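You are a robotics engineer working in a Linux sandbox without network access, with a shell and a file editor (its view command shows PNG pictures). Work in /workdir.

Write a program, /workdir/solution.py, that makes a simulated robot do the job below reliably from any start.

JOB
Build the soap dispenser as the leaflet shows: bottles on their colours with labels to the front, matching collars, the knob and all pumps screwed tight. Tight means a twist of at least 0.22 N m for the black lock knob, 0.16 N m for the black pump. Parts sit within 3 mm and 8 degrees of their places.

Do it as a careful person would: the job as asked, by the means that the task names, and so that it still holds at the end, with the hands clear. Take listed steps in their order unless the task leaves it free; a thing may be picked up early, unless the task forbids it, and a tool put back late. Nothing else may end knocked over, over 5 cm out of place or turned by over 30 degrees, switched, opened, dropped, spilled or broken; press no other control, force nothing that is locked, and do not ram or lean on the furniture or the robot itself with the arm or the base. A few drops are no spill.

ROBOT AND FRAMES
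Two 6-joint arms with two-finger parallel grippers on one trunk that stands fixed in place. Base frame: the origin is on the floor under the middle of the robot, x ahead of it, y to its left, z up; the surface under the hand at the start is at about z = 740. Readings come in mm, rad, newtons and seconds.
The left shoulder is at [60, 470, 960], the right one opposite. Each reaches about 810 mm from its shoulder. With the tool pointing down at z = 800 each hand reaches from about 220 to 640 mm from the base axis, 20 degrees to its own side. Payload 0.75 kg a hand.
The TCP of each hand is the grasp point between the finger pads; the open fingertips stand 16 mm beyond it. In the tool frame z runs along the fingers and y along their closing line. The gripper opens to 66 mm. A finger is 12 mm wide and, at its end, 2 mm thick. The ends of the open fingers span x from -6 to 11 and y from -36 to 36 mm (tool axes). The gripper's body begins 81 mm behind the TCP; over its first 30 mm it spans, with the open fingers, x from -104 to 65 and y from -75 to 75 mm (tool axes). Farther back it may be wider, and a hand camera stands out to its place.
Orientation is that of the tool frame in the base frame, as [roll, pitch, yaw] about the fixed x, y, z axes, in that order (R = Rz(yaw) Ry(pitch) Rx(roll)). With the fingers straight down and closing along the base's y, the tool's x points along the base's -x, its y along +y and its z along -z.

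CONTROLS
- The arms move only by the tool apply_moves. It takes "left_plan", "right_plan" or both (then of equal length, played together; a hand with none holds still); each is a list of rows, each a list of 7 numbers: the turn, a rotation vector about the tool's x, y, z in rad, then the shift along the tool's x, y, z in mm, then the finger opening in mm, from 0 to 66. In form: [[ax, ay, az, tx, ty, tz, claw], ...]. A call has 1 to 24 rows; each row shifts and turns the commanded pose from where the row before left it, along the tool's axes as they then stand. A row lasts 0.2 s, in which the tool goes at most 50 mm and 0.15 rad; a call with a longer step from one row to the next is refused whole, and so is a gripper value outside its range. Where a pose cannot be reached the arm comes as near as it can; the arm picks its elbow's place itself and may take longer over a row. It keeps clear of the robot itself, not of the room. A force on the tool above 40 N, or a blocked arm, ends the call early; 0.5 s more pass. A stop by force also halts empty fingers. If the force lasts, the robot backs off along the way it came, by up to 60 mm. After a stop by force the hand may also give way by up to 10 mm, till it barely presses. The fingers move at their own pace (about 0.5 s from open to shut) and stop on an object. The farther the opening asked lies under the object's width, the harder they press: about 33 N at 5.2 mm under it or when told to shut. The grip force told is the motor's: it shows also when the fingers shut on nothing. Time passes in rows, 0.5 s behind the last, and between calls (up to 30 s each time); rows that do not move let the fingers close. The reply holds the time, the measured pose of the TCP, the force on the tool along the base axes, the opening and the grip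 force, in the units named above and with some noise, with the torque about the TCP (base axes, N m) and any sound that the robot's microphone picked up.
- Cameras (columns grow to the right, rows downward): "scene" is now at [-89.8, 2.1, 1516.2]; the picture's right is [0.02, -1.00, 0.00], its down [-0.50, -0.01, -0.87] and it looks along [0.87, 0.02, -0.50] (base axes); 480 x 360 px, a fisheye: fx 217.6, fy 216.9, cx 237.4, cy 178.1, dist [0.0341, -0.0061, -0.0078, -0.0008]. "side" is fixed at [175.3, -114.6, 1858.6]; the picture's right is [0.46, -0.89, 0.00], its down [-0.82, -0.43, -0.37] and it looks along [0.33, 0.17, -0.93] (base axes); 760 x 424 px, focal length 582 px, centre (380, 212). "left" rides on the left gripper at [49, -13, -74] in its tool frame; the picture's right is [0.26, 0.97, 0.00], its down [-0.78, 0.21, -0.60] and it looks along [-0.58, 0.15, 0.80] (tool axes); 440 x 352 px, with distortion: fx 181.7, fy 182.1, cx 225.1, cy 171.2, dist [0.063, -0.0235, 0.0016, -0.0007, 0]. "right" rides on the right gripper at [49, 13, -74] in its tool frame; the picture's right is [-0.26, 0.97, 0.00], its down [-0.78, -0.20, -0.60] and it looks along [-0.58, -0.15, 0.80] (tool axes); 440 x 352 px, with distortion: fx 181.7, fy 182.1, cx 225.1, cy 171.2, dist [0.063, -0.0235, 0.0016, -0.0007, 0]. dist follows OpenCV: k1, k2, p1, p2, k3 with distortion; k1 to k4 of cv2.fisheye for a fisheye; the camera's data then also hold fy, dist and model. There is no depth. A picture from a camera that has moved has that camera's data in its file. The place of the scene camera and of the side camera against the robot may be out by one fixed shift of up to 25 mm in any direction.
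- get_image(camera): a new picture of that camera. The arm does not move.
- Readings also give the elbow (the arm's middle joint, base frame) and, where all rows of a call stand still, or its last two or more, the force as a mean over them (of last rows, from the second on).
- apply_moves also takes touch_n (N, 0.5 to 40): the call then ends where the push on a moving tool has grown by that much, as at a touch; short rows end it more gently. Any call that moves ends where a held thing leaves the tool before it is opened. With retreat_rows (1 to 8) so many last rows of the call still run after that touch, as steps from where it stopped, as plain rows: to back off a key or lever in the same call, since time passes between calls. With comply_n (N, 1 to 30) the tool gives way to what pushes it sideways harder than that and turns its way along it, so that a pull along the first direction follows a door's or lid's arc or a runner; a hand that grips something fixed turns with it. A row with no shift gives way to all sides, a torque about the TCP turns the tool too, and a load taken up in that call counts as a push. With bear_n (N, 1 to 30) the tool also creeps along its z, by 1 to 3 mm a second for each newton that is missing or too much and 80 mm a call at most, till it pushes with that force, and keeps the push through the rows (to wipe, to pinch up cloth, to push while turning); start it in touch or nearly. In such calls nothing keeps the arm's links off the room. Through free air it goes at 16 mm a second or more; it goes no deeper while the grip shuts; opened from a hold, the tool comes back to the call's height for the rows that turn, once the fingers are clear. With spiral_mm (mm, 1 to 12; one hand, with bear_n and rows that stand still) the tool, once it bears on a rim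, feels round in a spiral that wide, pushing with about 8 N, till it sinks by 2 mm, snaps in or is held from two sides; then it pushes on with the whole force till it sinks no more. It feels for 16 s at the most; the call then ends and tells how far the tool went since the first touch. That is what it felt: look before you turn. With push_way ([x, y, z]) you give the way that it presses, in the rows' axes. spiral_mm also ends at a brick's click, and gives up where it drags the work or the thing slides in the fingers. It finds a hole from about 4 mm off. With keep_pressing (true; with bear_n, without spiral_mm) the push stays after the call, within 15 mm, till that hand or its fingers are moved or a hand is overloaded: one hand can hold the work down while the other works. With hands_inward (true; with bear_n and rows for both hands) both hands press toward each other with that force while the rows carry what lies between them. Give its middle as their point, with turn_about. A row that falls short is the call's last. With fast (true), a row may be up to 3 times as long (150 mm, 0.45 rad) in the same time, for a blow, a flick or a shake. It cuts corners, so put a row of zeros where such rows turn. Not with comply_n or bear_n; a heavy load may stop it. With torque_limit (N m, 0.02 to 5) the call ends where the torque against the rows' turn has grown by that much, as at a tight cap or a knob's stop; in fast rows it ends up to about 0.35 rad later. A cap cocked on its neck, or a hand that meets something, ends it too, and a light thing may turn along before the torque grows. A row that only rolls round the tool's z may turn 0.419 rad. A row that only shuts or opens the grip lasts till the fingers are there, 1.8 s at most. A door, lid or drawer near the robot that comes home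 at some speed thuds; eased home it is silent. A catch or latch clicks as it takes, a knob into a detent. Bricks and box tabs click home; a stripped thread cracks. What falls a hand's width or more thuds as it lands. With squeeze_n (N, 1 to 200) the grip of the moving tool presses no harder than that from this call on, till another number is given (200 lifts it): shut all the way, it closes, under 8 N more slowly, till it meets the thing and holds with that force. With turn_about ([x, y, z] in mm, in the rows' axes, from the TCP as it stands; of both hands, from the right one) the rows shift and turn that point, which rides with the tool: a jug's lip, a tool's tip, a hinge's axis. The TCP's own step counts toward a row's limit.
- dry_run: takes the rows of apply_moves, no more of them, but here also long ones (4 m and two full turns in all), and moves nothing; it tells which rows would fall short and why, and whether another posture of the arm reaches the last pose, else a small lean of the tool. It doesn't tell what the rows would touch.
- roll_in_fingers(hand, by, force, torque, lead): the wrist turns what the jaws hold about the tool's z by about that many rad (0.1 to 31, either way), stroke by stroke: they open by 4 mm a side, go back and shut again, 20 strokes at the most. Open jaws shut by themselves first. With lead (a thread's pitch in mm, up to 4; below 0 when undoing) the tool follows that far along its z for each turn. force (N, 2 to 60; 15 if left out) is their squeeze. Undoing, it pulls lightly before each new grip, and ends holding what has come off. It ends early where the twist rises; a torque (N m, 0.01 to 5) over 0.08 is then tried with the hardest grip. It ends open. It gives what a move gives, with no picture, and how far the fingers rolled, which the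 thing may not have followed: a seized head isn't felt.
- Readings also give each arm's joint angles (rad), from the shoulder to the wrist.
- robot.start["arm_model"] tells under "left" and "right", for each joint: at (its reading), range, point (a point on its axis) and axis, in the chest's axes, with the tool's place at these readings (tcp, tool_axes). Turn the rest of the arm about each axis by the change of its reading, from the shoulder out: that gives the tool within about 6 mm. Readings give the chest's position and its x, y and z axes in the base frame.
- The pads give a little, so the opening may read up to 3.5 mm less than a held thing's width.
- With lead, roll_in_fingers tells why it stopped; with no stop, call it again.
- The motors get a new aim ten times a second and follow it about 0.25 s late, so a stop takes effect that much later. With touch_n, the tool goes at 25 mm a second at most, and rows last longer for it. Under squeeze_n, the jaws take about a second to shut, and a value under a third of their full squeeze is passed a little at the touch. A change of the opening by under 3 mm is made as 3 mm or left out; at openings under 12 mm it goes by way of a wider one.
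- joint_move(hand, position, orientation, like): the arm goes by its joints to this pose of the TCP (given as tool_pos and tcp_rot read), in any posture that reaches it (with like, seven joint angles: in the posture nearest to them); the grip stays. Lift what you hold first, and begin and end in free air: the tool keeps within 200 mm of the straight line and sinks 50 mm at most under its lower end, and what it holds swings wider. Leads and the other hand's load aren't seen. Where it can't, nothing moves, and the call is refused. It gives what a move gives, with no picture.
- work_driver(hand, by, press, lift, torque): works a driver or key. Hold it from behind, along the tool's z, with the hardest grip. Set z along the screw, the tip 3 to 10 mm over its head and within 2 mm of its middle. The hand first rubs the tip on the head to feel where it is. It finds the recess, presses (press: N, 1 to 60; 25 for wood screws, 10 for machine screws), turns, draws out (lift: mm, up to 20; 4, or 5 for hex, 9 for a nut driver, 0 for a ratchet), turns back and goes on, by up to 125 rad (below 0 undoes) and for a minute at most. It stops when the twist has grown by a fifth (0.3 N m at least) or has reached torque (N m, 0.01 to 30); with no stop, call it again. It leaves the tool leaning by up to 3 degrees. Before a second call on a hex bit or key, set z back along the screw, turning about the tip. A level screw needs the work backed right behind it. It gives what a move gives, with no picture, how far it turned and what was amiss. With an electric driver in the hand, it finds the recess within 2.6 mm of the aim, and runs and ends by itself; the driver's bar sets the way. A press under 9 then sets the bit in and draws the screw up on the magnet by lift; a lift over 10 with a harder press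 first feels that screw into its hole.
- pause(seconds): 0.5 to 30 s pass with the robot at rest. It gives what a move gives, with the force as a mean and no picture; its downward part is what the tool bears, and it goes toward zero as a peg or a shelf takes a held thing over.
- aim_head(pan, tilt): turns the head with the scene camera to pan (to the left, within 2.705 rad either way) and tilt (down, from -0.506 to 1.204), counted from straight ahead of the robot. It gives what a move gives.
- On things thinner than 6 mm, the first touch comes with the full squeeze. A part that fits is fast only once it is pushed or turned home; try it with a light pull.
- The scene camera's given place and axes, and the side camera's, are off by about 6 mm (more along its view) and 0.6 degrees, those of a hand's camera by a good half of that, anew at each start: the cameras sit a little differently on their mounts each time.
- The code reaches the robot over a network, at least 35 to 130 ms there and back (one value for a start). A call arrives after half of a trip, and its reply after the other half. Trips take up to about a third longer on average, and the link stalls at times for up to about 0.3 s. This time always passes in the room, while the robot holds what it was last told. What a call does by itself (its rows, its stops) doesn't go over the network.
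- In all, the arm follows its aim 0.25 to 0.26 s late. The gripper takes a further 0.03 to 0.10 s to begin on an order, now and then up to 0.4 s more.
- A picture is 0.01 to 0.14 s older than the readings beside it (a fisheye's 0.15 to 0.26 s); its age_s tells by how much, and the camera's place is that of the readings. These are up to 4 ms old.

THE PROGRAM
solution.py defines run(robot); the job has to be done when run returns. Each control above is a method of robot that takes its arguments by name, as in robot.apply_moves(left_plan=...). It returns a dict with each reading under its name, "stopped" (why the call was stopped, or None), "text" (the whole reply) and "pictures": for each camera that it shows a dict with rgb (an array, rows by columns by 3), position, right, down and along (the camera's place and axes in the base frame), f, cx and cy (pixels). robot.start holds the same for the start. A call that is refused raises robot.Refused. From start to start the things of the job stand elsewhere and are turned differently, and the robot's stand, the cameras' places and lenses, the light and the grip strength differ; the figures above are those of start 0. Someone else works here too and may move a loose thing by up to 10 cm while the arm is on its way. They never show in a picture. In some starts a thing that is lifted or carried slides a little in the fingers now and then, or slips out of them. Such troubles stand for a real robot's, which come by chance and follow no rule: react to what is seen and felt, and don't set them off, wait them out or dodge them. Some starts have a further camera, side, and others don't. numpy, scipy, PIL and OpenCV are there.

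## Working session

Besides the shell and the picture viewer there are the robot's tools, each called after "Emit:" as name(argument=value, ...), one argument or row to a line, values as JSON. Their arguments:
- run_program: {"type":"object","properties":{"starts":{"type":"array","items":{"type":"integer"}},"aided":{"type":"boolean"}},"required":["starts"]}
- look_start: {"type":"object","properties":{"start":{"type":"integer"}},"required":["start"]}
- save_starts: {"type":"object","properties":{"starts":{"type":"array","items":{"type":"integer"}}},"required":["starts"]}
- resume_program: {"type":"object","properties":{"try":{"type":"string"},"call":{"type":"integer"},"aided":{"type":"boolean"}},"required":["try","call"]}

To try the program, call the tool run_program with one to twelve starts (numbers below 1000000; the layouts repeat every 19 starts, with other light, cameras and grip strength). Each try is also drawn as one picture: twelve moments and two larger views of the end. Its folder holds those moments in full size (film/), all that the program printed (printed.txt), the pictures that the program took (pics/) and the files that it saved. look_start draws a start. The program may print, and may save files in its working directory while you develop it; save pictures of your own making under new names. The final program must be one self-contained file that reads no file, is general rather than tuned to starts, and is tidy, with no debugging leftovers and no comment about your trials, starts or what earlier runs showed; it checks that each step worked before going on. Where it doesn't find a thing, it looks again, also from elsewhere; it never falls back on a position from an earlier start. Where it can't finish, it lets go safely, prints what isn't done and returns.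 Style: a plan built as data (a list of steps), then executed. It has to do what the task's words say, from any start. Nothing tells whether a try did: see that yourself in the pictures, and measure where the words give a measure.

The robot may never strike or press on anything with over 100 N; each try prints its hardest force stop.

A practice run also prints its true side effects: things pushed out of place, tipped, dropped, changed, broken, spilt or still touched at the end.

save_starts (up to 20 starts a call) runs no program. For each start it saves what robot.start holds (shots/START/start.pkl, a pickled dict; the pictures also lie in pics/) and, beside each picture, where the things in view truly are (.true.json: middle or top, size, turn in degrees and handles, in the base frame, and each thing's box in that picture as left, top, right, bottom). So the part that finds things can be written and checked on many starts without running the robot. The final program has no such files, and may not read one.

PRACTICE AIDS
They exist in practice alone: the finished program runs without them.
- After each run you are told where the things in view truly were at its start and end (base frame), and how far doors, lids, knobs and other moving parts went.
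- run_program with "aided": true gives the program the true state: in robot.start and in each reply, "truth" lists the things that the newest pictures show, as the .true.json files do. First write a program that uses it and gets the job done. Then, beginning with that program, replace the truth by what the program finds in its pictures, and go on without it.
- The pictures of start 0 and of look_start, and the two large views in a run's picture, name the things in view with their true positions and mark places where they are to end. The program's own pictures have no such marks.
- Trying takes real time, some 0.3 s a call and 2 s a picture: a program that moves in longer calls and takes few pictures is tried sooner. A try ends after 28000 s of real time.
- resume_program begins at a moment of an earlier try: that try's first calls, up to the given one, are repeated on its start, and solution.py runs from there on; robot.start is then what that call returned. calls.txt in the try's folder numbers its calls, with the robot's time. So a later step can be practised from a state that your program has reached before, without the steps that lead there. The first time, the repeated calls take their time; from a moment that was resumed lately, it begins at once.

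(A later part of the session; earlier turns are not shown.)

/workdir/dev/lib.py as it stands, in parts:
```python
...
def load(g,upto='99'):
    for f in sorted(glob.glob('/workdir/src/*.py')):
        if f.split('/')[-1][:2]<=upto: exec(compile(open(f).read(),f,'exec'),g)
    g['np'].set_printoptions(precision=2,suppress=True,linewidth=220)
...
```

```bash
cd /workdir && cat src/60_planning.py src/70_cell.py
```

```text
# ---------------------------------------------------------------- planning

HAND_BODY = np.array([*([0, y, -82, 24] for y in (-52, -26, 0, 26, 52)), [51, -11, -76, 16], [51, 11, -76, 16],
                      [-86, 0, -110, 35], [-45, 0, -115, 26], [0, 0, -130, 34], [0, 0, -170, 36], [0, 0, -205, 45]], float)
JOINT_SPARE = np.array([0.0, 0.06, 0.22, 0.1, 0.1, 0.1])
JOINT_EASE = np.array([0.3, 0.3, 0.45, 0.8, 0.5, 0.5])
STANDOFF = 75.0
CRUISE = TABLE + 160  # hands and loads travel above this level where they can

Transfer = namedtuple("Transfer", "cost arm grasp seat")
Seats = namedtuple("Seats", "carrier poses rims")  # poses on the carrier; heights at which the part may catch on its way down


def hand_balls(opening):
    """Balls that fill the hand: their middles, their radii, and the gap wanted round each."""
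    rise = np.array([1, 5, 10, 16, 24, 34, 46, 60, 74.0])
    half, radius = np.minimum(5.5 + 0.33 * rise, 26), np.minimum(1 + 0.215 * rise, 12)
    fingers = [np.c_[2 + across * (half - radius), side * (opening / 2 + 0.1 * rise + radius), 16 - rise, radius]
               for side in (-1, 1) for across in (-1, 0, 1)]
    balls = np.vstack([*fingers, HAND_BODY])
    return balls[:, :3], balls[:, 3], np.clip(1.5 + 0.3 * (16 - balls[:, 2]), 2, 25)


def strain(arm, tools):
    """The cost of tool poses from the joints' nearness to their limits; infinite out of reach."""
    q = joints_for(arm.side, tools) - arm.offsets()
    room = np.minimum(q - JOINT_LOW, JOINT_HIGH - q) - JOINT_SPARE
    return np.where(room.min(-1) > 0, np.sum(ramp(room, JOINT_EASE, 0) ** 2, -1), np.inf)


def crowding(scenery, tools, opening):
    """The cost of tool poses from the hand's nearness to things; infinite where it would touch."""
    middles, radii, wanted = hand_balls(opening)
    ease = (scenery.gaps(apply_each(tools, middles), radii) / wanted).min(-1)
    return np.where(ease > 0.2, 4 * ramp(ease, 1, 0) ** 2, np.inf)


class Handling:
    """The ways to hold a kind of part: across a pinch point that lies depth beyond the TCP, at various yaws and leans."""

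    def __init__(self, kind, width, opening, pinch, depth, leans, yaws=np.arange(24) * np.pi / 12):
        self.width, self.opening, self.pinch, self.depth, self.leans = width, opening, np.array(pinch, float), depth, leans
        alone = Thing(Belief(), kind)
        alone.put(np.eye(4), SURE)
        grasps = np.array([self.grasp(yaw, lean) for lean in leans for yaw in yaws])
        middles, radii, _ = hand_balls(width + 3)
        clear = Scenery([alone]).gaps(apply_each(grasps, middles), radii, floor=-1e3).min(1) > 1
        self.grasps, self.costs = grasps[clear], np.repeat(np.abs(leans) + (np.array(leans) < 0) * 0.2, len(yaws))[clear]

    def grasp(self, yaw, lean):
        R = pointing(yaw, lean)
        return frame(R, self.pinch + 4 * abs(lean) * UP - R @ [1.5, 0, self.depth])


CARRYING = {
    "plate": Handling("plate", 31.8, 52, (0, 44, 2), 4.5, (-0.3, 0, 0.2, 0.4, 0.55), (-np.pi / 2, np.pi / 2)),
    "knob": Handling("knob", 28, 52, (0, 0, 10.5), 11, (-0.3, 0, 0.2, 0.4, 0.55, 0.7)),
    "pump": Handling("pump", 32.8, 54, (0, 0, 10), 10, (-1.1, -0.9, -0.3, 0, 0.25, 0.5, 0.7, 0.85, 1.0, 1.15)),
    **dict.fromkeys([f"{colour} bottle" for colour in COLOURS], Handling("blue bottle", 23.6, 50, (0, 0, 116), 7, (-0.3, 0, 0.2, 0.4, 0.6, 0.8))),
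    **dict.fromkeys([f"{colour} collar" for colour in COLOURS], Handling("blue collar", 39.4, 60, (0, 0, 5.5), 13, (-0.3, 0, 0.2, 0.4, 0.55))),
}


def site_strain(arm, tools, rise):
    """The cost of working at tool poses, coming from behind them and rising from them."""
    return strain(arm, tools) + 0.3 * (strain(arm, backed(tools, STANDOFF)) + strain(arm, lifted(tools, rise)))


def site_crowding(scenery, tools, opening, rise):
    poses = np.array([tools, backed(tools, 30), backed(tools, STANDOFF), lifted(tools, rise)])
    return crowding(scenery, poses, opening).max(0) if len(tools) else np.zeros(0)


def grasp_costs(arm, scenery, handling, pose, rise):
    tools = pose @ handling.grasps
    costs = handling.costs + site_strain(arm, tools, rise)
    reached = np.isfinite(costs)
    costs[reached] += site_crowding(scenery, tools[reached], handling.opening, rise)
    return costs


def transfers(arm, scenery, opening, grasps, costs, seats):
    """The cheapest pairs of a grasp and a seat, given what each grasp costs so far."""
    base, rise = seats.carrier.pose() if seats.carrier else np.eye(4), seats.rims[0] + 15
    tools = (base @ seats.poses)[:, None] @ grasps
    totals = (costs + site_strain(arm, tools, rise)).ravel()
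    order, found = np.argsort(totals)[:np.isfinite(totals).sum()], []
    for start in range(0, min(len(order), 1500), 60):
        batch = order[start:start + 60]
        if found and totals[batch[0]] > found[0].cost:
            break
        full = totals[batch] + site_crowding(scenery, tools.reshape(-1, 4, 4)[batch], opening, rise)
        found += [Transfer(cost, arm, grasps[k % len(grasps)], seats.poses[k // len(grasps)]) for cost, k in zip(full, batch) if cost < np.inf]
        found.sort(key=lambda transfer: transfer.cost)
    return found


def path_rows(side, path):
    """How many rows each stretch of a joint path takes, and the tool's poses along it."""
    poses = np.array([forward(side, q) for q in path])
    cosines = (np.einsum("kij,kij->k", poses[1:, :3, :3], poses[:-1, :3, :3]) - 1) / 2
    rows = [norm(np.diff(poses[:, :3, 3], axis=0)) / 38, np.arccos(np.clip(cosines, -1, 1)) / 0.135, np.abs(np.diff(path, axis=0)).max(1) / 0.16]
    return np.max(rows, 0) + 1e-6, poses


def route(arm, scenery, goal, load):
    """Joint waypoints to a goal that keep the hand and its load (points in the tool's frame) clear."""
    middles, radii, _ = hand_balls(arm.width())
    middles, radii = np.vstack([middles, load]), np.r_[radii, np.zeros(len(load))]

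    def leg(a, b, tight_ends):
        rows, poses = path_rows(arm.side, np.linspace(a, b, int(np.abs(b - a).max() / 0.07) + 4))
        balls = apply_each(poses, middles)
        gaps = scenery.gaps(balls, radii, 35.0).min(1)
        sideways = norm(np.diff(poses[:, :2, 3], axis=0)) / 38
        low = ramp((balls[1:, :, 2] - radii).min(1), CRUISE, CRUISE - 40) @ sideways
        touching = gaps.min() < min([10.0, *(0.7 * gaps[end] - 0.5 for end in tight_ends)])
        return rows.sum() + 1.5 * low + 25 * ramp(gaps[1:], 35, 0) ** 2 @ rows + 1e4 * touching

    def stops_near(q):
        pose = forward(arm.side, q)
        inward = unit((shoulder(arm.side) - pose[:3, 3]) * [1, 1, 0])
        poses = [shifted(pose, up * UP + back * inward) for up in (40, 90, 150) for back in (0, 60, 140) if pose[2, 3] + up < 1120]
        return [q] + [stop for stop in (joints_for(arm.side, pose) for pose in poses) if within_limits(stop - arm.offsets())]

    start, end = arm.joints(), joints_for(arm.side, goal)
    starts = [(leg(start, stop, [0]), stop) for stop in stops_near(start)]
    ends = [(leg(stop, end, [-1]), stop) for stop in stops_near(end)]
    pairs = sorted(((a + b + np.abs(p - q).max() / 0.16, a + b, p, q) for a, p in starts for b, q in ends), key=lambda pair: pair[0])
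    best = 1e4, None
    for least, so_far, p, q in pairs:
        if least < best[0]:
            cost = so_far + leg(p, q, [0] * (p is start) + [-1] * (q is end))
            best = min(best, (cost, [start, p, q, end]), key=lambda option: option[0])
    if best[1] is None:
        raise Trouble("there is no clear way for the arm")
    return best[1]


def timed(side, waypoints):
    """One joint position for each row along waypoints, eased at both ends."""
    path = np.vstack([np.linspace(a, b, 12) for a, b in zip(waypoints, waypoints[1:])])
    times = np.r_[0, np.cumsum(path_rows(side, path)[0])]
    paces = np.r_[0.35, 0.7, np.ones(max(int(times[-1] - 1.0), 0)), 0.7, 0.35]
    moments = np.cumsum(paces) / paces.sum() * times[-1]
    return np.transpose([np.interp(moments, times, joint) for joint in path.T])


def viewpoints(arm, scenery, points, yaw=None, facing=None, distances=(170, 240, 310)):
    """Tool poses from which the hand's camera sees points well, with their costs, best first."""
    middle, view = points.mean(0), arm.camera.last_open_view
    bearing = np.arctan2(*(middle - shoulder(arm.side))[[1, 0]])
    turns, leans, backs = np.array([(turn, lean, back) for turn in np.arange(-7, 8) * 0.35 for lean in (-0.25, 0.0, 0.25, 0.5, 0.75) for back in distances]).T
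    axes = np.array([frame(pointing(bearing + turn, lean), middle) for turn, lean in zip(turns, leans)])
    tools = backed(axes, backs[:, None])
    tools = np.vstack([tools, shifted(tools, tools[:, :3, 0] * backs[:, None] * 0.6)])
    eyes = tools @ inverse(arm.pose()) @ arm.camera.pose()
    local = (points - eyes[:, None, :3, 3]) @ eyes[:, :3, :3]
    shown = (view.pick(view.clear, view.through_lens(local)) > 0) & (local[..., 2] > 40)
    costs = 0.5 * strain(arm, tools) + 6 * (1 - shown.mean(1)) + norm(eyes[:, :3, 3] - middle) / 300
    costs += 0.1 * np.abs(joints_for(arm.side, tools) - arm.joints()).max(1) + 2 * ramp(tools[:, 2, 3], CRUISE + 30, CRUISE - 30)
    if yaw is not None:
        costs += np.tile(np.abs(turns - yaw * SIDE[arm.side]), 2)
    if facing is not None:
        costs += 8 * ramp(unit(eyes[:, :3, 3] - middle) @ facing, 0.5, 0.1)
    best = [k for k in np.argsort(costs)[:25] if costs[k] < np.inf]
    for k in best:
        depths = scenery.first_hits(eyes[k, :3, 3], points)[1]
        costs[k] += 6 * np.mean(shown[k] & (depths < norm(points - eyes[k, :3, 3]) - 30)) + 2 * crowding(scenery, tools[k], OPEN + 20)
    return sorted(((costs[k], arm, tools[k]) for k in best if costs[k] < np.inf), key=lambda option: option[0])


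# ---------------------------------------------------------------- looking and moving

LARGE = ("leaflet", "rack", *(f"{colour} bottle" for colour in COLOURS), "stand")
SMALL = ("plate", *(f"{colour} collar" for colour in COLOURS), "pump", "pump", "pump", "knob")


def patch(x, y, reach):
    """Points on a square of the table."""
    return np.mgrid[-1:1:5j, -1:1:5j, 0:1].reshape(3, -1).T * reach + [x, y, TABLE + 15]


class Cell:
    """The robot, and what it knows of the things on the table."""

    def __init__(self, robot):
        self.link, self.belief = Link(robot), Belief()
        self.arms = {side: Arm(self.link, side, self.belief) for side in SIDE}
        self.head = Camera(self.belief)
        self.things = [Thing(self.belief, kind) for kind in ("room", "rest", *LARGE, *SMALL)]
        self.thing("room").put(np.eye(4), SURE)
        for arm in self.arms.values():
            self.view_from(arm, robot.start["pictures"][arm.side])

    def thing(self, kind):
        return next(thing for thing in self.things if thing.kind == kind)

    def held_by(self, arm):
        return next((thing for thing in self.things if thing.known and thing.carrier is arm.hand), None)

    def scenery(self, *without):
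        return Scenery([thing for thing in self.things if thing not in without and not isinstance(thing.carrier, Calibration)])

    def view_from(self, arm, picture):
        arm.hand.note_posture()
        view = View(picture, arm.camera, arm.hand, arm.width())
        if arm.width() > OPEN - 1:
            arm.camera.mounted = arm.camera.mounted or fit_mount(view, self.belief)
            arm.camera.last_open_view = view
        return view

    def look_over(self):
        """Seeks the large things with the head's camera."""
        picture = self.link.call("get_image", camera="scene")["pictures"]["scene"]
        self.head.mount(picture, SCENE_CAMERA_DOUBT)
        view = View(picture, self.head)
        found = [thing for thing in map(self.thing, LARGE) if not thing.known and search(view, thing, self.things, self.belief)]
        fit(view, found, self.things, self.belief)
        for thing in found:
            thing.doubt(0.4 * STANDING)

    def look(self, arm, seeking=()):
        """Brings the belief up to date from a picture of the hand's camera; gives the things that it confirms."""
        view = self.view_from(arm, self.link.call("get_image", camera=arm.side)["pictures"][arm.side])
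        seen = observe(view, self.things, self.belief)
        for thing, (match, size) in seen.items():
            if match > 0.5 or size > 30:
                thing.astray = match < 0.35 and not thing.fixed and not isinstance(thing.carrier, Calibration)
        missing = [thing for thing in self.things if thing.kind in LOOKOUTS and (thing.astray and thing in seen or thing in seeking)]
        failed, found = set(), []
        for thing in missing:
            if thing.kind not in failed and (thing.astray or not thing.known):
                near = None if thing in seeking else thing.pose()[:3, 3]
                found.append(thing) if search(view, thing, self.things, self.belief, near) else failed.add(thing.kind)
        if found:
            seen.update(fit(view, found, self.things, self.belief))
        if self.thing("plate") in found and not self.thing("rest").known:
            self.thing("rest").put(lifted(self.thing("plate").pose(), -REST_TOP), SURE, self.thing("plate"))
        confirmed = [thing for thing, (match, size) in seen.items() if match > 0.5 and size >= 12]
        for thing in confirmed:
            if thing.kind in LABELLED:
                note_label(view, thing, Scenery(self.things))
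        return confirmed

    def park(self, arm):
        if not arm.parked:
            self.move(arm, frame(pointing(0.6 * SIDE[arm.side]), (230, -640 * SIDE[arm.side], 1060)))
            arm.parked = True

    def travel(self, arm, goal):
        """Takes a hand to a goal through free air, with the other arm out of the way."""
        for other in self.arms.values():
            if other is not arm:
                self.park(other)
        arm.parked = False
        self.move(arm, goal)

    def move(self, arm, goal):
        held = self.held_by(arm)
        load = apply(inverse(arm.pose()) @ held.pose(), held.shape.skin) if held else np.zeros((0, 3))
        if not arm.follow(timed(arm.side, route(arm, self.scenery(), goal, load))):
            raise Trouble(f"the {arm.side} arm was stopped on its way")

    def look_at(self, points, sides=tuple(SIDE), seeking=(), **wishes):
        """Looks at points from the best viewpoint of the given arms."""
        options = [(cost + 0.7 * arm.parked, arm, tool) for side in sides
                   for cost, arm, tool in viewpoints(self.arms[side], self.scenery(), points, **wishes)[:1]]
        if not options:
            return []
        _, arm, tool = min(options, key=lambda option: option[0])
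        arm.claw = OPEN
        self.travel(arm, tool)
        return self.look(arm, seeking)

    def seek(self, thing):
        """Looks over the table, spot by spot and from several sides, till a thing is found."""
        rack = self.thing("rack")
        hints = [thing.pose()[:3, 3]] if thing.known else []
        if thing.kind == "pump" and rack.known:
            hints += [apply(rack.pose(), (x, 0, 0)) for x in (-150, 150, 0)]
        spots = [np.array([x, y, TABLE]) for x in (270, 430, 590) for y in range(-600, 601, 200)]
        spots = hints + sorted(spots, key=lambda spot: min(norm(spot - hint) for hint in hints or [spots[3]]))
        views = [(spot, yaw) for spot in hints for yaw in (0.0, 1.2, -1.2)] + [(spot, yaw) for yaw in (0.0, 1.2) for spot in spots]
        for spot, yaw in views:
            if thing.known and not thing.astray:
                return
            self.look_at(patch(*spot[:2], 90), seeking=[thing], yaw=yaw)
        if thing.astray or not thing.known:
            raise Trouble(f"the {thing.kind} was not found")

    def seek_label(self, bottle):
        """Looks at a bottle's unseen faces till the label's face is known."""
        for attempt in range(5):
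            if bottle.shape is LABELLED[bottle.kind]:
                return
            faces = [bottle.pose() @ frame(rz(k * np.pi / 2)) for k in range(4) if bottle.votes[k] > -0.6]
            faces = sorted(faces or [bottle.pose()], key=lambda face: -face[0, 1])
            face = faces[attempt // 2 % len(faces)]
            self.look_at(apply(face, LABEL_POINTS), facing=-face[:3, 1] @ rz(0.5 * (attempt % 2)))
        if bottle.shape is not LABELLED[bottle.kind]:
            raise Trouble(f"the label of the {bottle.kind} was not found")
```

```bash
cd /workdir && cat dev/lib.py dev/tr.py && cat dev/view.py && ls dev runs | head -120
```

```text
import glob,sys,pickle,time
sys.path.insert(0,'/workdir/dev')
def load(g,upto='99'):
    for f in sorted(glob.glob('/workdir/src/*.py')):
        if f.split('/')[-1][:2]<=upto: exec(compile(open(f).read(),f,'exec'),g)
    g['np'].set_printoptions(precision=2,suppress=True,linewidth=220)
def draw(v,outlines,zoom=2,mask=True,gamma=0.75):
    import cv2,numpy as np
    im=(255*(v.lens['rgb']/255.)**gamma).astype(np.uint8)
    if mask: im[(v.clear==0)&(cv2.dilate(v.clear,np.ones((3,3),np.uint8))>0)]=(120,0,120)
    im=cv2.resize(im,None,fx=zoom,fy=zoom,interpolation=cv2.INTER_CUBIC)
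    for o in outlines:
        if not len(o): continue
        _,px,n,_,sc=v.image_of(o,o.thing.place()[0]); f,pl=v.edges_near(o,px,n,2.5)
        for p,ff,w in zip(px,f,pl):
            q=((p+0.5)*zoom-0.5+0.5).astype(int)
            if 0<=q[0]<im.shape[1]-1 and 0<=q[1]<im.shape[0]-1: im[q[1]:q[1]+(zoom>1)+1,q[0]:q[0]+(zoom>1)+1]=(255,255,0) if w>0.5 and abs(ff)<1.3 else (255,0,0)
    return im
# helpers: truth -> poses, and an offline rig for recorded pictures
from lib import *; load(globals(),'55')
from view import pics,sheet
NAMES={'dispenser stand':'stand','orange shampoo bottle':'orange bottle','green conditioner bottle':'green bottle','blue shower gel bottle':'blue bottle','lock plate':'plate','black lock knob':'knob','black pump':'pump','oak plate rest':'rest','oak pump rack':'rack'}
def true_pose(t):
    k=NAMES.get(t['name'],t['name']); R=rz(np.radians(t['yaw'])); c=np.array(t['centre'],float)
    off={'plate':[0,21.5,2],'pump':[0,-9,-25]}.get(k,[0,0,t['size'][2]/2])
    T=frame(R,c-R@off)
    if abs(T[2,3]-740)<1.2: T[2,3]=740
    return k,T
def all_truth(run):
    out={}
    for t,c,p,r in pics(run):
        for x in r.get('truth') or []: out[x['name'],tuple(np.round(np.array(x['centre'])/20))]=x
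    return [t for t in out.values() if NAMES.get(t['name'],t['name']) in SHAPES]
class Rig:
    def __init__(s):
        s.b=Belief(); s.l=None; s.hand={c:Calibration(s.b,c,(lambda c=c:s.rd(c))) for c in SIDE}; s.cam={c:Camera(s.b) for c in(*SIDE,'scene')}; s.mounted=set()
        s.room=Thing(s.b,'room'); s.room.put(np.eye(4),SURE); s.things=[s.room]
    def rd(s,c): return joints_for(c,frame(Rotation.from_euler('xyz',s.l[c+'_tcp_rot']).as_matrix(),s.l[c+'_tool_pos']))
    def view(s,c,p,r):
        s.l=r.get('_last',r); cam=s.cam[c]
        if c=='scene': cam.mount(p,SCENE_CAMERA_DOUBT); return View(p,cam)
        if not cam.known: cam.mount(p,HAND_CAMERA_DOUBT,s.hand[c])
        s.hand[c].note_posture(); v=View(p,cam,s.hand[c],s.l[c+'_grip_width'])
        if c not in s.mounted and fit_mount(v,s.b): s.mounted.add(c)
        return v
    def add(s,k,T,d,carrier=None):
        t=Thing(s.b,k); t.put(T,d,carrier); s.things.append(t); return t
    def outlines(s,v):
        sc=Scenery(s.things); return [v.trace(t,sc) for t in s.things if t.known and len(t.shape.edges)]
def centre(t):
    off={'plate':[0,21.5,2],'pump':[0,-9,-25],'stand':[0,0,64],'rack':[0,0,54],'leaflet':[0,0,132],'knob':[0,0,9],'rest':[0,0,7]}.get(t.kind,[0,0,63.5 if 'bottle' in t.kind else 4.5])
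    return apply(t.pose(),off)
def error(t,truth):
    c=centre(t); ts=[x for x in truth if NAMES.get(x['name'],x['name'])==t.kind]
    if not ts: return None
    x=min(ts,key=lambda x:norm(x['centre']-c)); per={'rack':180,'knob':1e-9}.get(t.kind,1e-9 if 'collar' in t.kind else 90 if 'bottle' in t.kind and len(t.shape.solids)==3 else 360)
    return c-x['centre'],((np.degrees(heading(t.pose()))-x['yaw']+per/2)%per-per/2)*(x['tilt']<20),x
def short(k): return k[:2]+k.split()[-1][:2] if ' ' in k else k[:4]
import pickle,sys,cv2,numpy as np
def pics(run):
    log=pickle.load(open(f'/workdir/runs/{run}/log.pkl','rb')); out=[]
    for tag,r in log:
        for c,p in (r.get('pictures') or {}).items(): out.append((tag,c,p,r))
    return out
def sheet(ims,cols,path='/tmp/m.png',labels=None,scale=1):
    h=max(i.shape[0] for i in ims);w=max(i.shape[1] for i in ims);o=[]
    for k,i in enumerate(ims):
        c=np.zeros((h,w,3),np.uint8);c[:i.shape[0],:i.shape[1]]=i if i.ndim==3 else i[...,None]
        if scale!=1:c=cv2.resize(c,None,fx=scale,fy=scale,interpolation=cv2.INTER_CUBIC if scale>1 else cv2.INTER_AREA)
        if labels: cv2.putText(c,str(labels[k]),(4,16),0,0.5,(255,255,0),1,cv2.LINE_AA)
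        o.append(c)
    while len(o)%cols:o.append(np.zeros_like(o[0]))
    cv2.imwrite(path,np.vstack([np.hstack(o[i:i+cols]) for i in range(0,len(o),cols)])[...,::-1])
if __name__=='__main__':
    P=pics(sys.argv[1]); idx=eval(sys.argv[2]); cols=int(sys.argv[3]); sc=float(sys.argv[4]) if len(sys.argv)>4 else 1
    print(len(P))
    idx=[i for i in idx if i<len(P)]
    sheet([P[i][2]['rgb'] for i in idx],cols,labels=[f'{i} {P[i][0]}' for i in idx],scale=sc)
dev:
ba.py
c1.py
c2.py
c3.py
cam.py
col.py
e1.py
e2.py
e3.py
e4.py
e5.py
explib.py
fing.py
fitkin.py
geo.py
geo4.py
kin.py
layouts.py
lib.py
m1.py
m2.py
m3.py
m4.py
m5.py
m6.py
m7.py
m8.py
m9.py
mech.py
t1.py
t2.py
t3.py
t4.py
t5.py
tr.py
view.py

runs:
002_start10
003_start4
004_start4
005_start4
006_start4
007_start4
009_start4
010_start4
011_start4
012_start4
013_start4
014_start4
015_start4
016_start4
017_start4
018_start0
018_start1
018_start12
018_start17
018_start3
018_start6
019_start4
020_start4
021_start4
022_start4
023_start4
024_start0
024_start1
024_start11
024_start12
024_start15
024_start17
024_start18
024_start2
024_start4
024_start5
024_start8
024_start9
```

View /workdir/start0/pics/000_scene.png

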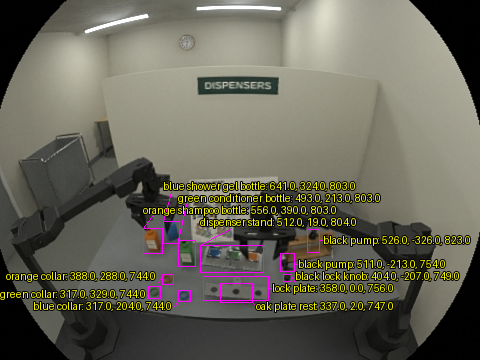

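```bash
cd /workdir && cat solution.py | tail -60; cat dev/mech.py | head -150
```

```text
        super().__init__(robot); s.log=[]; s.truth={}; s.tag='pic'; s.n=0; s.take(robot.start)
    def take(s,r):
        new={}
        for t in r.get('truth') or []: new.setdefault(t['name'],[]).append(t)
        s.truth.update(new)
    def call(s,c,**a):
        last=s.readings; r=super().call(c,**a); s.take(r); s.n+=1
        s.log.append((s.tag,dict(r,_args=a,_last={k:v for k,v in last.items() if k not in('pictures','text','arm_model','truth')})))
        extra=[l for l in r['text'].split('\n') if not l.startswith(('left_','right_','t:','chest','head','left joints','right joints','taken','stops so far'))]
        if extra: print('   >>',' | '.join(extra)[:420])
        return r
    def T(s,name,near=None):
        ts=[t for n in s.truth if name in n for t in s.truth[n]]
        return ts[0] if near is None else min(ts,key=lambda t:norm(np.array(t['centre'][:2])-near[:2]))
    def F(s,name,near=None):
        t=s.T(name,near); return frame(rz(np.radians(t['yaw'])),[*t['centre'][:2],t['centre'][2]-t['size'][2]/2])
    def tell(s,name,near=None):
        t=s.T(name,near); return f"{name} {t['centre']} yaw {t['yaw']} tilt {t['tilt']} z {t['foot_top_z']}"
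    def pic(s,c,tag='pic'): s.tag=tag; return s.call('get_image',camera=c)
    def save(s): pickle.dump(s.log,open('log.pkl','wb'))
def st(a,tag=''): print(tag,'#%d'%a.link.n,a.pose()[:3,3],'F',a.reading('wrist_force'),'Mz',a.reading('moment')[2],'w',a.width())
def jgo(a,goal):
    q0,q1=a.joints(),joints_for(a.side,goal); assert within_limits(q1),(q1,goal)
    n=int(max(np.abs(q1-q0).max()/0.09,norm(goal[:3,3]-a.pose()[:3,3])/25))+2; s=(1-np.cos(np.pi*np.arange(1,n+1)/n))/2
    a.follow([q0+(q1-q0)*k for k in s])
def to(a,goal,**k):
    assert within_limits(joints_for(a.side,goal)),(joints_for(a.side,goal),goal)
    a.go(goal); n=a.link.n; ok=a.settle(goal,**k); return ok,a.link.n-n
def setup(robot):
    k=DLink(robot); return k,Arm(k,'left',lambda:OFF['left']),Arm(k,'right',lambda:OFF['right'])
def bearing(a,p): return np.arctan2(*(np.asarray(p)[:3]-shoulder(a.side))[[1,0]])
def home(a): jgo(a,frame(pointing(0),[300,-330*SIDE[a.side],1030]))
def align(k,a,name,D,h,n=3,near=None,off=(0,0,0)):
    for i in range(n):
        B=k.F(name,near); e=D[:3,3]+UP*h-apply(B,off)
        dy=wrap(heading(D)-heading(B)) if 'bottle' in name or 'plate' in name or 'gel' in name or 'sham' in name or 'cond' in name else 0
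        print('  align',k.tell(name,near),'err',e,np.degrees(dy))
        if norm(e[:2])<1 and abs(dy)<0.02: break
        P=apply(B,off); goal=frame(p=P+e)@frame(rz(dy))@frame(p=-P)@a.pose(); to(a,goal)
def back(a,d=50): p=a.pose(); a.go(shifted(p,-d*p[:3,2]))
def release(a,w=66): a.go(a.pose(),free=False); a.grip(w)
def wiggle(a,g,press,amp,n=2):
    path=[]
    for i in range(n*8):
        t=i*np.pi/4; path.append(joints_for(a.side,shifted(g,[amp*np.cos(t),amp*np.sin(t),-press])))
    a.follow(path,free=False)
VIEWS=[(300,-480,1010,0.1,0,0),(480,-480,1020,1.3,0,0),(330,-200,1010,0.5,0,0.35),(270,-60,1000,-0.3,0,-0.3),(400,-150,1030,2.0,0.2,0)]
def view_pose(side,v):
    s=SIDE[side]; return frame(pointing(s*v[3],v[4])@rx(s*v[5]),[v[0],s*v[1],v[2]])
def park(side): return frame(pointing(0.6*SIDE[side]),[230,-640*SIDE[side],1060])
def run(robot):
    OFF['left']*=0; OFF['right']*=0
    k,L,R=setup(robot); k.log.append(('start',dict(robot.start)))
    try:
        k.call('aim_head',pan=0,tilt=0.95)
        jgo(L,park('left')); jgo(R,park('right')); k.call('pause',seconds=0.5); k.pic('scene','wide')
        for a in(L,R):
            for v in VIEWS: jgo(a,view_pose(a.side,v)); k.pic(a.side,'view')
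            if a is L: jgo(a,park(a.side))
    finally: k.save()
import pickle
np.set_printoptions(precision=1, suppress=True, linewidth=200)
OFF={'left':np.radians([1.89,-0.12,0.34,-3.76,-0.91,-1.99]),'right':np.radians([1.12,-0.26,0.24,-1.67,-1.12,-1.09])}
class DLink(Link):
    def __init__(s,robot):
        super().__init__(robot); s.log=[]; s.truth={}; s.tag='pic'; s.n=0; s.take(robot.start)
    def take(s,r):
        new={}
        for t in r.get('truth') or []: new.setdefault(t['name'],[]).append(t)
        s.truth.update(new)
    def call(s,c,**a):
        last=s.readings; r=super().call(c,**a); s.take(r); s.n+=1
        s.log.append((s.tag,dict(r,_args=a,_last={k:v for k,v in last.items() if k not in('pictures','text','arm_model','truth')})))
        extra=[l for l in r['text'].split('\n') if not l.startswith(('left_','right_','t:','chest','head','left joints','right joints','taken','stops so far'))]
        if extra: print('   >>',' | '.join(extra)[:420])
        return r
    def T(s,name,near=None):
        ts=[t for n in s.truth if name in n for t in s.truth[n]]
        return ts[0] if near is None else min(ts,key=lambda t:norm(np.array(t['centre'][:2])-near[:2]))
    def F(s,name,near=None):
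        t=s.T(name,near); return frame(rz(np.radians(t['yaw'])),[*t['centre'][:2],t['centre'][2]-t['size'][2]/2])
    def tell(s,name,near=None):
        t=s.T(name,near); return f"{name} {t['centre']} yaw {t['yaw']} tilt {t['tilt']} z {t['foot_top_z']}"
    def pic(s,c,tag='pic'): s.tag=tag; return s.call('get_image',camera=c)
    def save(s): pickle.dump(s.log,open('log.pkl','wb'))
def st(a,tag=''): print(tag,'#%d'%a.link.n,a.pose()[:3,3],'F',a.reading('wrist_force'),'Mz',a.reading('moment')[2],'w',a.width())
def jgo(a,goal):
    q0,q1=a.joints(),joints_for(a.side,goal); assert within_limits(q1),(q1,goal)
    n=int(max(np.abs(q1-q0).max()/0.09,norm(goal[:3,3]-a.pose()[:3,3])/25))+2; s=(1-np.cos(np.pi*np.arange(1,n+1)/n))/2
    a.follow([q0+(q1-q0)*k for k in s])
def to(a,goal,**k):
    assert within_limits(joints_for(a.side,goal)),(joints_for(a.side,goal),goal)
    a.go(goal); n=a.link.n; ok=a.settle(goal,**k); return ok,a.link.n-n
def setup(robot):
    k=DLink(robot); return k,Arm(k,'left',lambda:OFF['left']),Arm(k,'right',lambda:OFF['right'])
def bearing(a,p): return np.arctan2(*(np.asarray(p)[:3]-shoulder(a.side))[[1,0]])
def home(a): jgo(a,frame(pointing(0),[300,-330*SIDE[a.side],1030]))
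def align(k,a,name,D,h,n=3,near=None,off=(0,0,0)):
    for i in range(n):
        B=k.F(name,near); e=D[:3,3]+UP*h-apply(B,off)
        dy=wrap(heading(D)-heading(B)) if 'bottle' in name or 'plate' in name or 'gel' in name or 'sham' in name or 'cond' in name else 0
        print('  align',k.tell(name,near),'err',e,np.degrees(dy))
        if norm(e[:2])<1 and abs(dy)<0.02: break
        P=apply(B,off); goal=frame(p=P+e)@frame(rz(dy))@frame(p=-P)@a.pose(); to(a,goal)
def back(a,d=50): p=a.pose(); a.go(shifted(p,-d*p[:3,2]))
def release(a,w=66): a.go(a.pose(),free=False); a.grip(w)
def wiggle(a,g,press,amp,n=2):
    path=[]
    for i in range(n*8):
        t=i*np.pi/4; path.append(joints_for(a.side,shifted(g,[amp*np.cos(t),amp*np.sin(t),-press])))
    a.follow(path,free=False)
```

```bash
cd /workdir && cat dev/m7.py dev/m8.py dev/m9.py | cut -c1-260; cat dev/layouts.py | head -30
```

```text
def run(robot):
    k,L,R=setup(robot); R.claw=42
    try:
        k.pic('scene'); k.pic('side'); back(R,40); home(R); k.pic('side')
        S=k.F('stand'); a=L
        for name,bot,lean,err in(('blue collar','blue shower',0.5,0),('green collar','green cond',0.25,1.5),('orange collar','orange sham',0,3)):
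            K=k.F(name); D=frame(p=k.F(bot)[:3,3]+[0,0,127]); b=bearing(a,D[:3,3]); b0=bearing(a,K[:3,3])+(0,1.2)[lean>0.1]
            G=lambda psi,P:frame(pointing(psi,lean),P[:3,3]+UP*(5.5+5*lean)-pointing(psi,lean)[:,2]*13)
            g=G(b0,K); a.grip(56); jgo(a,lifted(g,170)); a.go(lifted(g,30)); print(to(a,g)); k.pic('left','pre'); a.grip(0); st(a,'grip'); a.go(lifted(g,170)); print(k.tell(name))
            jgo(a,lifted(G(b,D),20)); k.pic('left','over'); align(k,a,name,shifted(D,[0,err,0]),5); k.pic('left','near')
            g=a.pose()
            for dz in(-10,-18,-29):
                a.go(lifted(g,dz),3,free=False); st(a,'down'); print(k.tell(name))
                if a.pose()[2,3]-g[2,3]-dz>4 and dz>-25: wiggle(a,lifted(g,dz),0,2.5); st(a,'wiggle'); print(k.tell(name))
            release(a,50); a.go(lifted(a.pose(),45)); print('END',k.tell(name),k.n); k.pic('left','done')
        home(L); print('calls',k.n)
        a=R; near=np.array([411,-274.]); P=k.F('black pump',near); t=k.T('black pump',near); print(t)
        C=np.array([411,-274,848.])+rz(np.radians(t['yaw']))@[0,8.5,0]; g=frame(pointing(np.radians(t['yaw']+90),0.0),C+UP*20); a.grip(50); jgo(a,lifted(g,70)); k.pic('right','above'); print(to(a,g)); k.pic('right','pre'); a.grip(0); st(a,'grip'); a.go(lifted(
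        D=k.F('blue shower')[:3,3]+[0,0,127]; g=frame(pointing(0.3),D+UP*(94+20+12)); jgo(a,g); print(to(a,g)); k.pic('right','over'); k.pic('side'); print(k.tell('black pump',D))
        g=lifted(g,-100); print(to(a,g));  k.pic('right','near'); print(k.tell('black pump',D),'calls',k.n)
        for dz in(-8,-14,-20,-28):
            a.go(lifted(g,dz),3,free=False); st(a,'down'); print(k.tell('black pump',D))
        k.pic('right','down'); print('calls',k.n)
        for i in range(12):
            ok=a.send([[0,0,0.2,0,0,0.1,0]]*2,torque_limit=0.2); print('  M',np.array(a.reading('moment'))*100,a.pose()[:3,3],k.tell('black pump',D))
            if a.joints()[5]>2.6: break
        print('calls',k.n)
    finally: k.save()
def screw(k,a,D,limit=0.22):
    total=0
    for i in range(7):
        t=k.T('black pump',D); z=t['foot_top_z'][1]-44; sp=np.radians(t['yaw']-90); b=bearing(a,D)
        psi=b+2.7-((b+2.7-sp)%np.pi); g=frame(pointing(psi),[D[0],D[1],z+21])
        jgo(a,lifted(g,48)); a.go(lifted(g,10)); to(a,g,within=1.2); a.grip(0); n=int((2.8-a.joints()[5])/0.3); q=a.joints()[5]
        ok=a.send([[0,0,0.3,0,0,0.13,0]]*n,torque_limit=limit); total+=a.joints()[5]-q
        print('  turned',round(np.degrees(total)),'M',np.array(a.reading('moment'))*100,a.pose()[:3,3],k.tell('black pump',D),k.n)
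        if not ok: return
        release(a,50); a.go(lifted(a.pose(),48))
def run(robot):
    k,L,R=setup(robot); a=R; a.claw=0
    try:
        k.pic('scene'); k.pic('side')
        release(a,50); a.go(lifted(a.pose(),48)); D=k.F('blue shower')[:3,3]+[0,0,127]; print(k.tell('black pump',D)); k.pic('right')
        screw(k,a,D)
        for i in range(8):
            a.send([[0,0,0.03,0,0,0,0]]*2); print('  M',np.array(a.reading('moment'))*100,'lead',a.lead()*1e3,'yaw',round(np.degrees(heading(a.pose())),1),k.tell('black pump',D)[:50],k.tell('blue shower')[:46])
        release(a,50); a.go(lifted(a.pose(),60)); print(k.tell('black pump',D)); k.pic('right')
        near=np.array([411,-348.]); t=k.T('black pump',near)
        C=np.array([411,-348,848.])+rz(np.radians(t['yaw']))@[0,8.5,0]; g=frame(pointing(np.radians(t['yaw']+90),0.0),C+UP*20); jgo(a,lifted(g,70)); print(to(a,g)); a.grip(0); a.go(lifted(g,150),15)
        D=k.F('green cond')[:3,3]+[0,0,127]; g=frame(pointing(1.9),D+UP*(94+20+12)); jgo(a,shifted(g,[-70,-70,20])); a.go(g); print(to(a,g)); k.pic('right','over')
        g=shifted(g,[2.5,0,-100]); print(to(a,g));  k.pic('right','near'); print(k.tell('black pump',D),'calls',k.n)
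        for dz in(-8,-14,-20):
            a.go(lifted(g,dz),3,free=False); st(a,'down'); print(k.tell('black pump',D))
        release(a,50); print('let go',k.tell('black pump',D)); a.go(lifted(a.pose(),48)); print('let go',k.tell('black pump',D)); k.pic('right')
        screw(k,a,D); release(a,50); a.go(lifted(a.pose(),60)); print(k.tell('black pump',D)); k.pic('right')
    finally: k.save()
def crank(k,a,D,angle,lean,touch):
    t=k.T('black pump',D); z=t['foot_top_z'][1]-44; sp=np.radians(t['yaw']-90); R=pointing(bearing(a,D),lean)
    pose=lambda th:frame(R,np.array([D[0]+31*np.cos(th),D[1]+31*np.sin(th),z+27+(th-sp)*3/6.283])-R[:,2]*16)
    a.grip(0); th=sp+1.3; jgo(a,lifted(pose(th),30)); to(a,pose(th),within=2); end=sp+0.55-angle; t0=k.readings['t']
    while th>end+0.05:
        nxt=max(end,th-2.1); ths=np.linspace(th,nxt,8)[1:]
        ok=a.follow([joints_for(a.side,pose(x)) for x in ths],free=False,**touch); p=apply(a.pose(),[0,0,16])-D
        got=nxt+wrap(np.arctan2(p[1],p[0])-nxt)
        print('  finger',round(np.degrees(got-sp)),'lag',round(np.degrees(got-nxt)),'r',round(np.hypot(*p[:2]),1),'z',round(p[2]+D[2]-z,1),'F',a.reading('wrist_force'),k.tell('black pump',D)[11:],k.tell('stand')[:30],round(k.readings['t']-t0))
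        th=nxt if ok else got
    a.go(lifted(a.pose(),30),free=False)
def run(robot):
    k,L,R=setup(robot); a=R; a.claw=0
    try:
        k.pic('scene'); k.pic('side')
        release(a,50); a.go(lifted(a.pose(),52)); D=k.F('blue shower')[:3,3]+[0,0,127]; k.pic('side'); k.pic('right'); print(k.tell('black pump',D))
        crank(k,a,D,np.radians(594-50),0.3,dict(touch_n=14)); k.pic('right','cranked')
        a.grip(50); near=np.array([411,-348.]); t=k.T('black pump',near)
        C=np.array([411,-348,848.])+rz(np.radians(t['yaw']))@[0,8.5,0]; g=frame(pointing(np.radians(t['yaw']+90),0.0),C+UP*20); jgo(a,lifted(g,70)); print(to(a,g)); a.grip(0); a.go(lifted(g,150),15)
        D=k.F('green cond')[:3,3]+[0,0,127]; g=frame(pointing(0.3),D+UP*(94+20+12)); jgo(a,shifted(g,[-70,-70,20])); a.go(g)
        g=shifted(g,[0,0,-100]); print(to(a,g)); print(k.tell('black pump',D),'calls',k.n)
        release(a,50); print('let go',k.tell('black pump',D)); a.go(lifted(a.pose(),48)); print('let go',k.tell('black pump',D)); k.pic('right')
        crank(k,a,D,np.radians(731-50),0.4,{}); k.pic('right','cranked')
    finally: k.save()
import json,glob,numpy as np
def layout(s):
    th={}
    for f in sorted(glob.glob(f'/workdir/shots/{s}/pics/*.true.json')):
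        for t in json.load(open(f))['things']: th[(t['name'],tuple(t['centre']))]=t
    o={}
    for (n,c),t in th.items(): o.setdefault(n,[]).append(t)
    return o
```

```bash
cd /workdir && python3 -c "
import pickle
s=pickle.load(open('shots/0/start.pkl','rb'))
print(s.keys()); print(s['text'][:1500]); print({k:v for k,v in s['pictures']['left'].items() if k!='rgb'})
"; ls shots/0 shots/0/pics; cat shots/0/pics/*scene.true.json | head -c 1800; ls /workdir
```

```text
dict_keys(['stopped', 'text', 't', 'left_tool_pos', 'left_tcp_rot', 'left_wrist_force', 'left_moment', 'left_grip_width', 'left_finger_force', 'left_joint angles', 'left_elbow', 'right_tool_pos', 'right_tcp_rot', 'right_wrist_force', 'right_moment', 'right_grip_width', 'right_finger_force', 'right_joint angles', 'right_elbow', 'chest position', 'chest axes', 'head pan, tilt', 'pictures', 'arm_model'])
t: 0.0
left_tool_pos: [345.4, 235.3, 1083.0]
left_tcp_rot: [3.131, -0.012, 3.14]
left_wrist_force: [1.4, 0.0, 1.2]
left_moment: [0.02, -0.03, -0.02]
left_grip_width: 66.0
left_finger_force: 0.1
left_joint angles: [0.688, 0.049, 0.0, 1.436, 0.0, 1.674, 0.686]
left_elbow: [117.1, 422.9, 1257.3]
right_tool_pos: [278.5, -74.7, 1058.1]
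right_tcp_rot: [-3.131, -0.007, -3.136]
right_wrist_force: [0.0, -0.4, 0.4]
right_moment: [0.0, 0.0, 0.01]
right_grip_width: 66.0
right_finger_force: 0.0
right_joint angles: [1.065, 0.342, 0.0, 1.112, 0.002, 1.702, 1.059]
right_elbow: [136.0, -333.1, 1223.1]
chest position: [0.1, 0.1, 959.9]
chest axes: [[1.0, 0.0, 0.0], [0.0, 1.0, 0.0], [0.0, 0.0, 1.0]]
head pan, tilt: [0.019, 0.524]
{'position': array([ 296.9,  221.6, 1157.1]), 'right': array([-0.2548,  0.9669,  0.014 ]), 'down': array([0.7836, 0.198 , 0.5888]), 'along': array([ 0.5666,  0.1611, -0.8081]), 'f': 181.7, 'cx': 225.1, 'cy': 171.2, 'fy': 182.1, 'dist': array([ 0.063 , -0.0235,  0.0016, -0.0007,  0.    ]), 'model': 'radial', 'age_s': 0.046}
shots/0:
pics
start.pkl

shots/0/pics:
000_left.json
000_left.png
000_left.true.json
000_right.json
000_right.png
000_right.true.json
000_scene.json
000_scene.png
000_scene.true.json
000_side.json
000_side.png
000_side.true.json
{"time_s": 0.0, "things": [{"name": "dispenser stand", "centre": [512.0, 19.0, 804.0], "size": [260.0, 110.0, 128.0], "yaw": 83.0, "tilt": 0, "foot_top_z": [740.0, 868.0], "box": [200, 245, 263, 272]}, {"name": "orange shampoo bottle", "centre": [556.0, 390.0, 803.0], "size": [52.0, 52.0, 127.0], "yaw": -86.0, "tilt": 0, "foot_top_z": [740.0, 867.0], "box": [143, 228, 162, 253]}, {"name": "green conditioner bottle", "centre": [493.0, 213.0, 803.0], "size": [52.0, 52.0, 127.0], "yaw": -87.0, "tilt": 0, "foot_top_z": [740.0, 867.0], "box": [178, 240, 195, 266]}, {"name": "blue shower gel bottle", "centre": [641.0, 324.0, 803.0], "size": [52.0, 52.0, 127.0], "yaw": 127.0, "tilt": 0, "foot_top_z": [740.0, 867.0], "box": [163, 221, 179, 243]}, {"name": "lock plate", "centre": [358.0, 0.0, 756.0], "size": [240.0, 97.0, 4.0], "yaw": -94.0, "tilt": 0, "foot_top_z":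 [754.0, 758.0], "box": [203, 276, 268, 300]}, {"name": "orange collar", "centre": [388.0, 288.0, 744.0], "size": [40.0, 40.0, 9.0], "yaw": -49.0, "tilt": 0, "foot_top_z": [740.0, 749.0], "box": [162, 274, 173, 284]}, {"name": "green collar", "centre": [317.0, 329.0, 744.0], "size": [40.0, 40.0, 9.0], "yaw": -71.0, "tilt": 0, "foot_top_z": [740.0, 749.0], "box": [148, 286, 160, 298]}, {"name": "blue collar", "centre": [317.0, 204.0, 744.0], "size": [40.0, 40.0, 9.0], "yaw": 24.0, "tilt": 0, "foot_top_z": [740.0, 749.0], "box": [178, 290, 190, 301]}, {"name": "black lock knob", "centre": [404.0, -207.0, 749.0], "size": [28.0, 28.0, 18.0], "yaw": -93.0, "tilt": 0, "foot_top_z": [740.0, 758.0], "box": [283, 274, 291, 281]}, {"name": "black pump", "centre": [511.0, -213.0, 754.0], "size": [33.0, 50.0, 138.0], "yaw": -90.0, "tilt": 90, "foot_top_z": [731.0, 776.0], "box": [280, 253, 294, 271]}, {"name": "black pump", "centdev
pics
runs
shots
solution.py
src
start0
```

```bash
cd /workdir && df -h . | tail -1; ls runs/024_start0 runs/024_start0/pics | head -30; head -12 runs/024_start0/calls.txt | cut -c1-200; cat runs/021_start4/printed.txt | cut -c1-220 | head -60
```

```text
/dev/vda        252G  2.9G   79G   4% /
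runs/024_start0:
calls.txt
film
film.png
log.pkl
pics
printed.txt
solution.py

runs/024_start0/pics:
000_left.json
000_left.png
000_right.json
000_right.png
000_scene.json
000_scene.png
000_side.json
000_side.png
009_scene.json
009_scene.png
011_left.json
011_left.png
014_left.json
014_left.png
016_left.json
016_left.png
019_left.json
019_left.png
023_left.json
023_left.png
1 1.4 s aim_head
2 6.8 s apply_moves
3 7.6 s apply_moves
4 13.0 s apply_moves
5 14.6 s apply_moves
6 15.7 s pause
7 15.8 s get_image
8 19.4 s apply_moves
9 19.5 s get_image
10 22.9 s apply_moves
11 23.0 s get_image
12 27.8 s apply_moves
black pump [411.0, -348.0, 823.0] yaw -84.0 tilt 0 z [754.0, 892.0]
  turned 155 M [-23.  48.   3.] [ 365.9 -113.6  889.7] black pump [372.0, -123.0, 842.0] yaw 41.0 tilt 1 z [773.0, 911.0] 12
  turned 395 M [-11.   8.   2.] [ 367.6 -111.6  886.7] black pump [370.0, -106.0, 840.0] yaw 162.0 tilt 0 z [771.0, 909.0] 24
  turned 566 M [4. 4. 1.] [ 366.7 -113.1  883.7] black pump [365.0, -124.0, 839.0] yaw -9.0 tilt 0 z [769.0, 908.0] 33
   >> stopped in row 6 (right hand): the torque grew by the amount asked; the commanded pose is now the measured one
  turned 659 M [-21.  11. -26.] [ 366.8 -113.4  884.4] black pump [358.0, -116.0, 838.0] yaw -85.0 tilt 0 z [769.0, 907.0] 44
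  M [-11. -18.  16.] lead [ 0.2  0.9 -1.5 -1.   2.3 61.6] yaw 169.1 black pump [358.0, -116.0, 838.0] yaw -85.0 tilt 0 blue shower [367.0, -115.0, 814.0] yaw -87.0 t
  M [  2. -11.  49.] lead [  0.5  -1.    1.2  -1.9  -1.6 100.2] yaw 167.8 black pump [358.0, -116.0, 838.0] yaw -85.0 tilt 0 blue shower [367.0, -115.0, 814.0] yaw -87.0 t
  M [-12.   2.  51.] lead [  0.4  -0.4   0.2  -3.   -0.4 102.5] yaw 164.5 black pump [358.0, -116.0, 838.0] yaw -86.0 tilt 0 blue shower [367.0, -115.0, 814.0] yaw -87.0 t
  M [-6. 13. 36.] lead [-0.4  0.3  0.1 -5.7 -2.4 90.8] yaw 160.4 black pump [358.0, -116.0, 838.0] yaw -86.0 tilt 0 blue shower [367.0, -115.0, 814.0] yaw -87.0 t
  M [ 6.  8. 38.] lead [-2.6  1.1 -1.9 -4.6 -0.6 89.2] yaw 157.0 black pump [358.0, -116.0, 838.0] yaw -86.0 tilt 0 blue shower [367.0, -115.0, 814.0] yaw -87.0 t
  M [-11.   6.  20.] lead [-5.5  0.4 -0.8 -3.8 -2.1 64. ] yaw 152.3 black pump [358.0, -116.0, 838.0] yaw -86.0 tilt 0 blue shower [367.0, -115.0, 814.0] yaw -87.0 t
  M [-7.  2. 22.] lead [-6.4  1.2 -2.5 -5.3  0.5 67.7] yaw 149.1 black pump [358.0, -116.0, 838.0] yaw -86.0 tilt 0 blue shower [367.0, -115.0, 814.0] yaw -87.0 t
  M [46.  7. 56.] lead [ -7.3   0.9  -2.   -4.6   0.  107.6] yaw 148.0 black pump [358.0, -116.0, 838.0] yaw -86.0 tilt 0 blue shower [367.0, -115.0, 814.0] yaw -87.0 t
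black pump [358.0, -116.0, 838.0] yaw -86.0 tilt 0 z [769.0, 907.0]
(True, 1)
(False, 8)
(True, 5)
black pump [367.0, -39.0, 859.0] yaw 19.0 tilt 0 z [790.0, 928.0] calls 80
down #81 [363.7 -28.9 895.3] F [1.3, 0.9, 10.1] Mz 0.05 w 32.0
black pump [367.0, -37.0, 852.0] yaw 20.0 tilt 0 z [783.0, 921.0]
down #82 [363.6 -27.9 894.6] F [2.3, 2.4, 14.3] Mz 0.04 w 32.0
black pump [366.0, -37.0, 852.0] yaw 20.0 tilt 1 z [782.0, 921.0]
down #83 [363.8 -26.8 891.9] F [-1.1, -0.5, 17.7] Mz 0.03 w 32.4
black pump [366.0, -37.0, 852.0] yaw 20.0 tilt 3 z [782.0, 922.0]
let go black pump [364.0, -38.0, 844.0] yaw 21.0 tilt 0 z [775.0, 913.0]
let go black pump [364.0, -38.0, 844.0] yaw 21.0 tilt 0 z [775.0, 913.0]
  turned 206 M [15. -4.  6.] [358.1 -28.  889.3] black pump [360.0, -24.0, 843.0] yaw 176.0 tilt 0 z [773.0, 912.0] 93
  turned 394 M [ 1. -8.  5.] [358.4 -30.  886.9] black pump [357.0, -41.0, 841.0] yaw -13.0 tilt 0 z [772.0, 910.0] 107
  turned 566 M [ 9. -4. -1.] [359.3 -29.7 884.9] black pump [361.0, -23.0, 839.0] yaw 175.0 tilt 0 z [770.0, 908.0] 117
   >> stopped in row 11 (right hand): the torque grew by the amount asked; the commanded pose is now the measured one
  turned 750 M [ 14.  -2. -25.] [358.7 -28.2 882.5] black pump [361.0, -40.0, 838.0] yaw 10.0 tilt 0 z [769.0, 907.0] 127
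black pump [361.0, -40.0, 838.0] yaw 10.0 tilt 0 z [769.0, 907.0]
```

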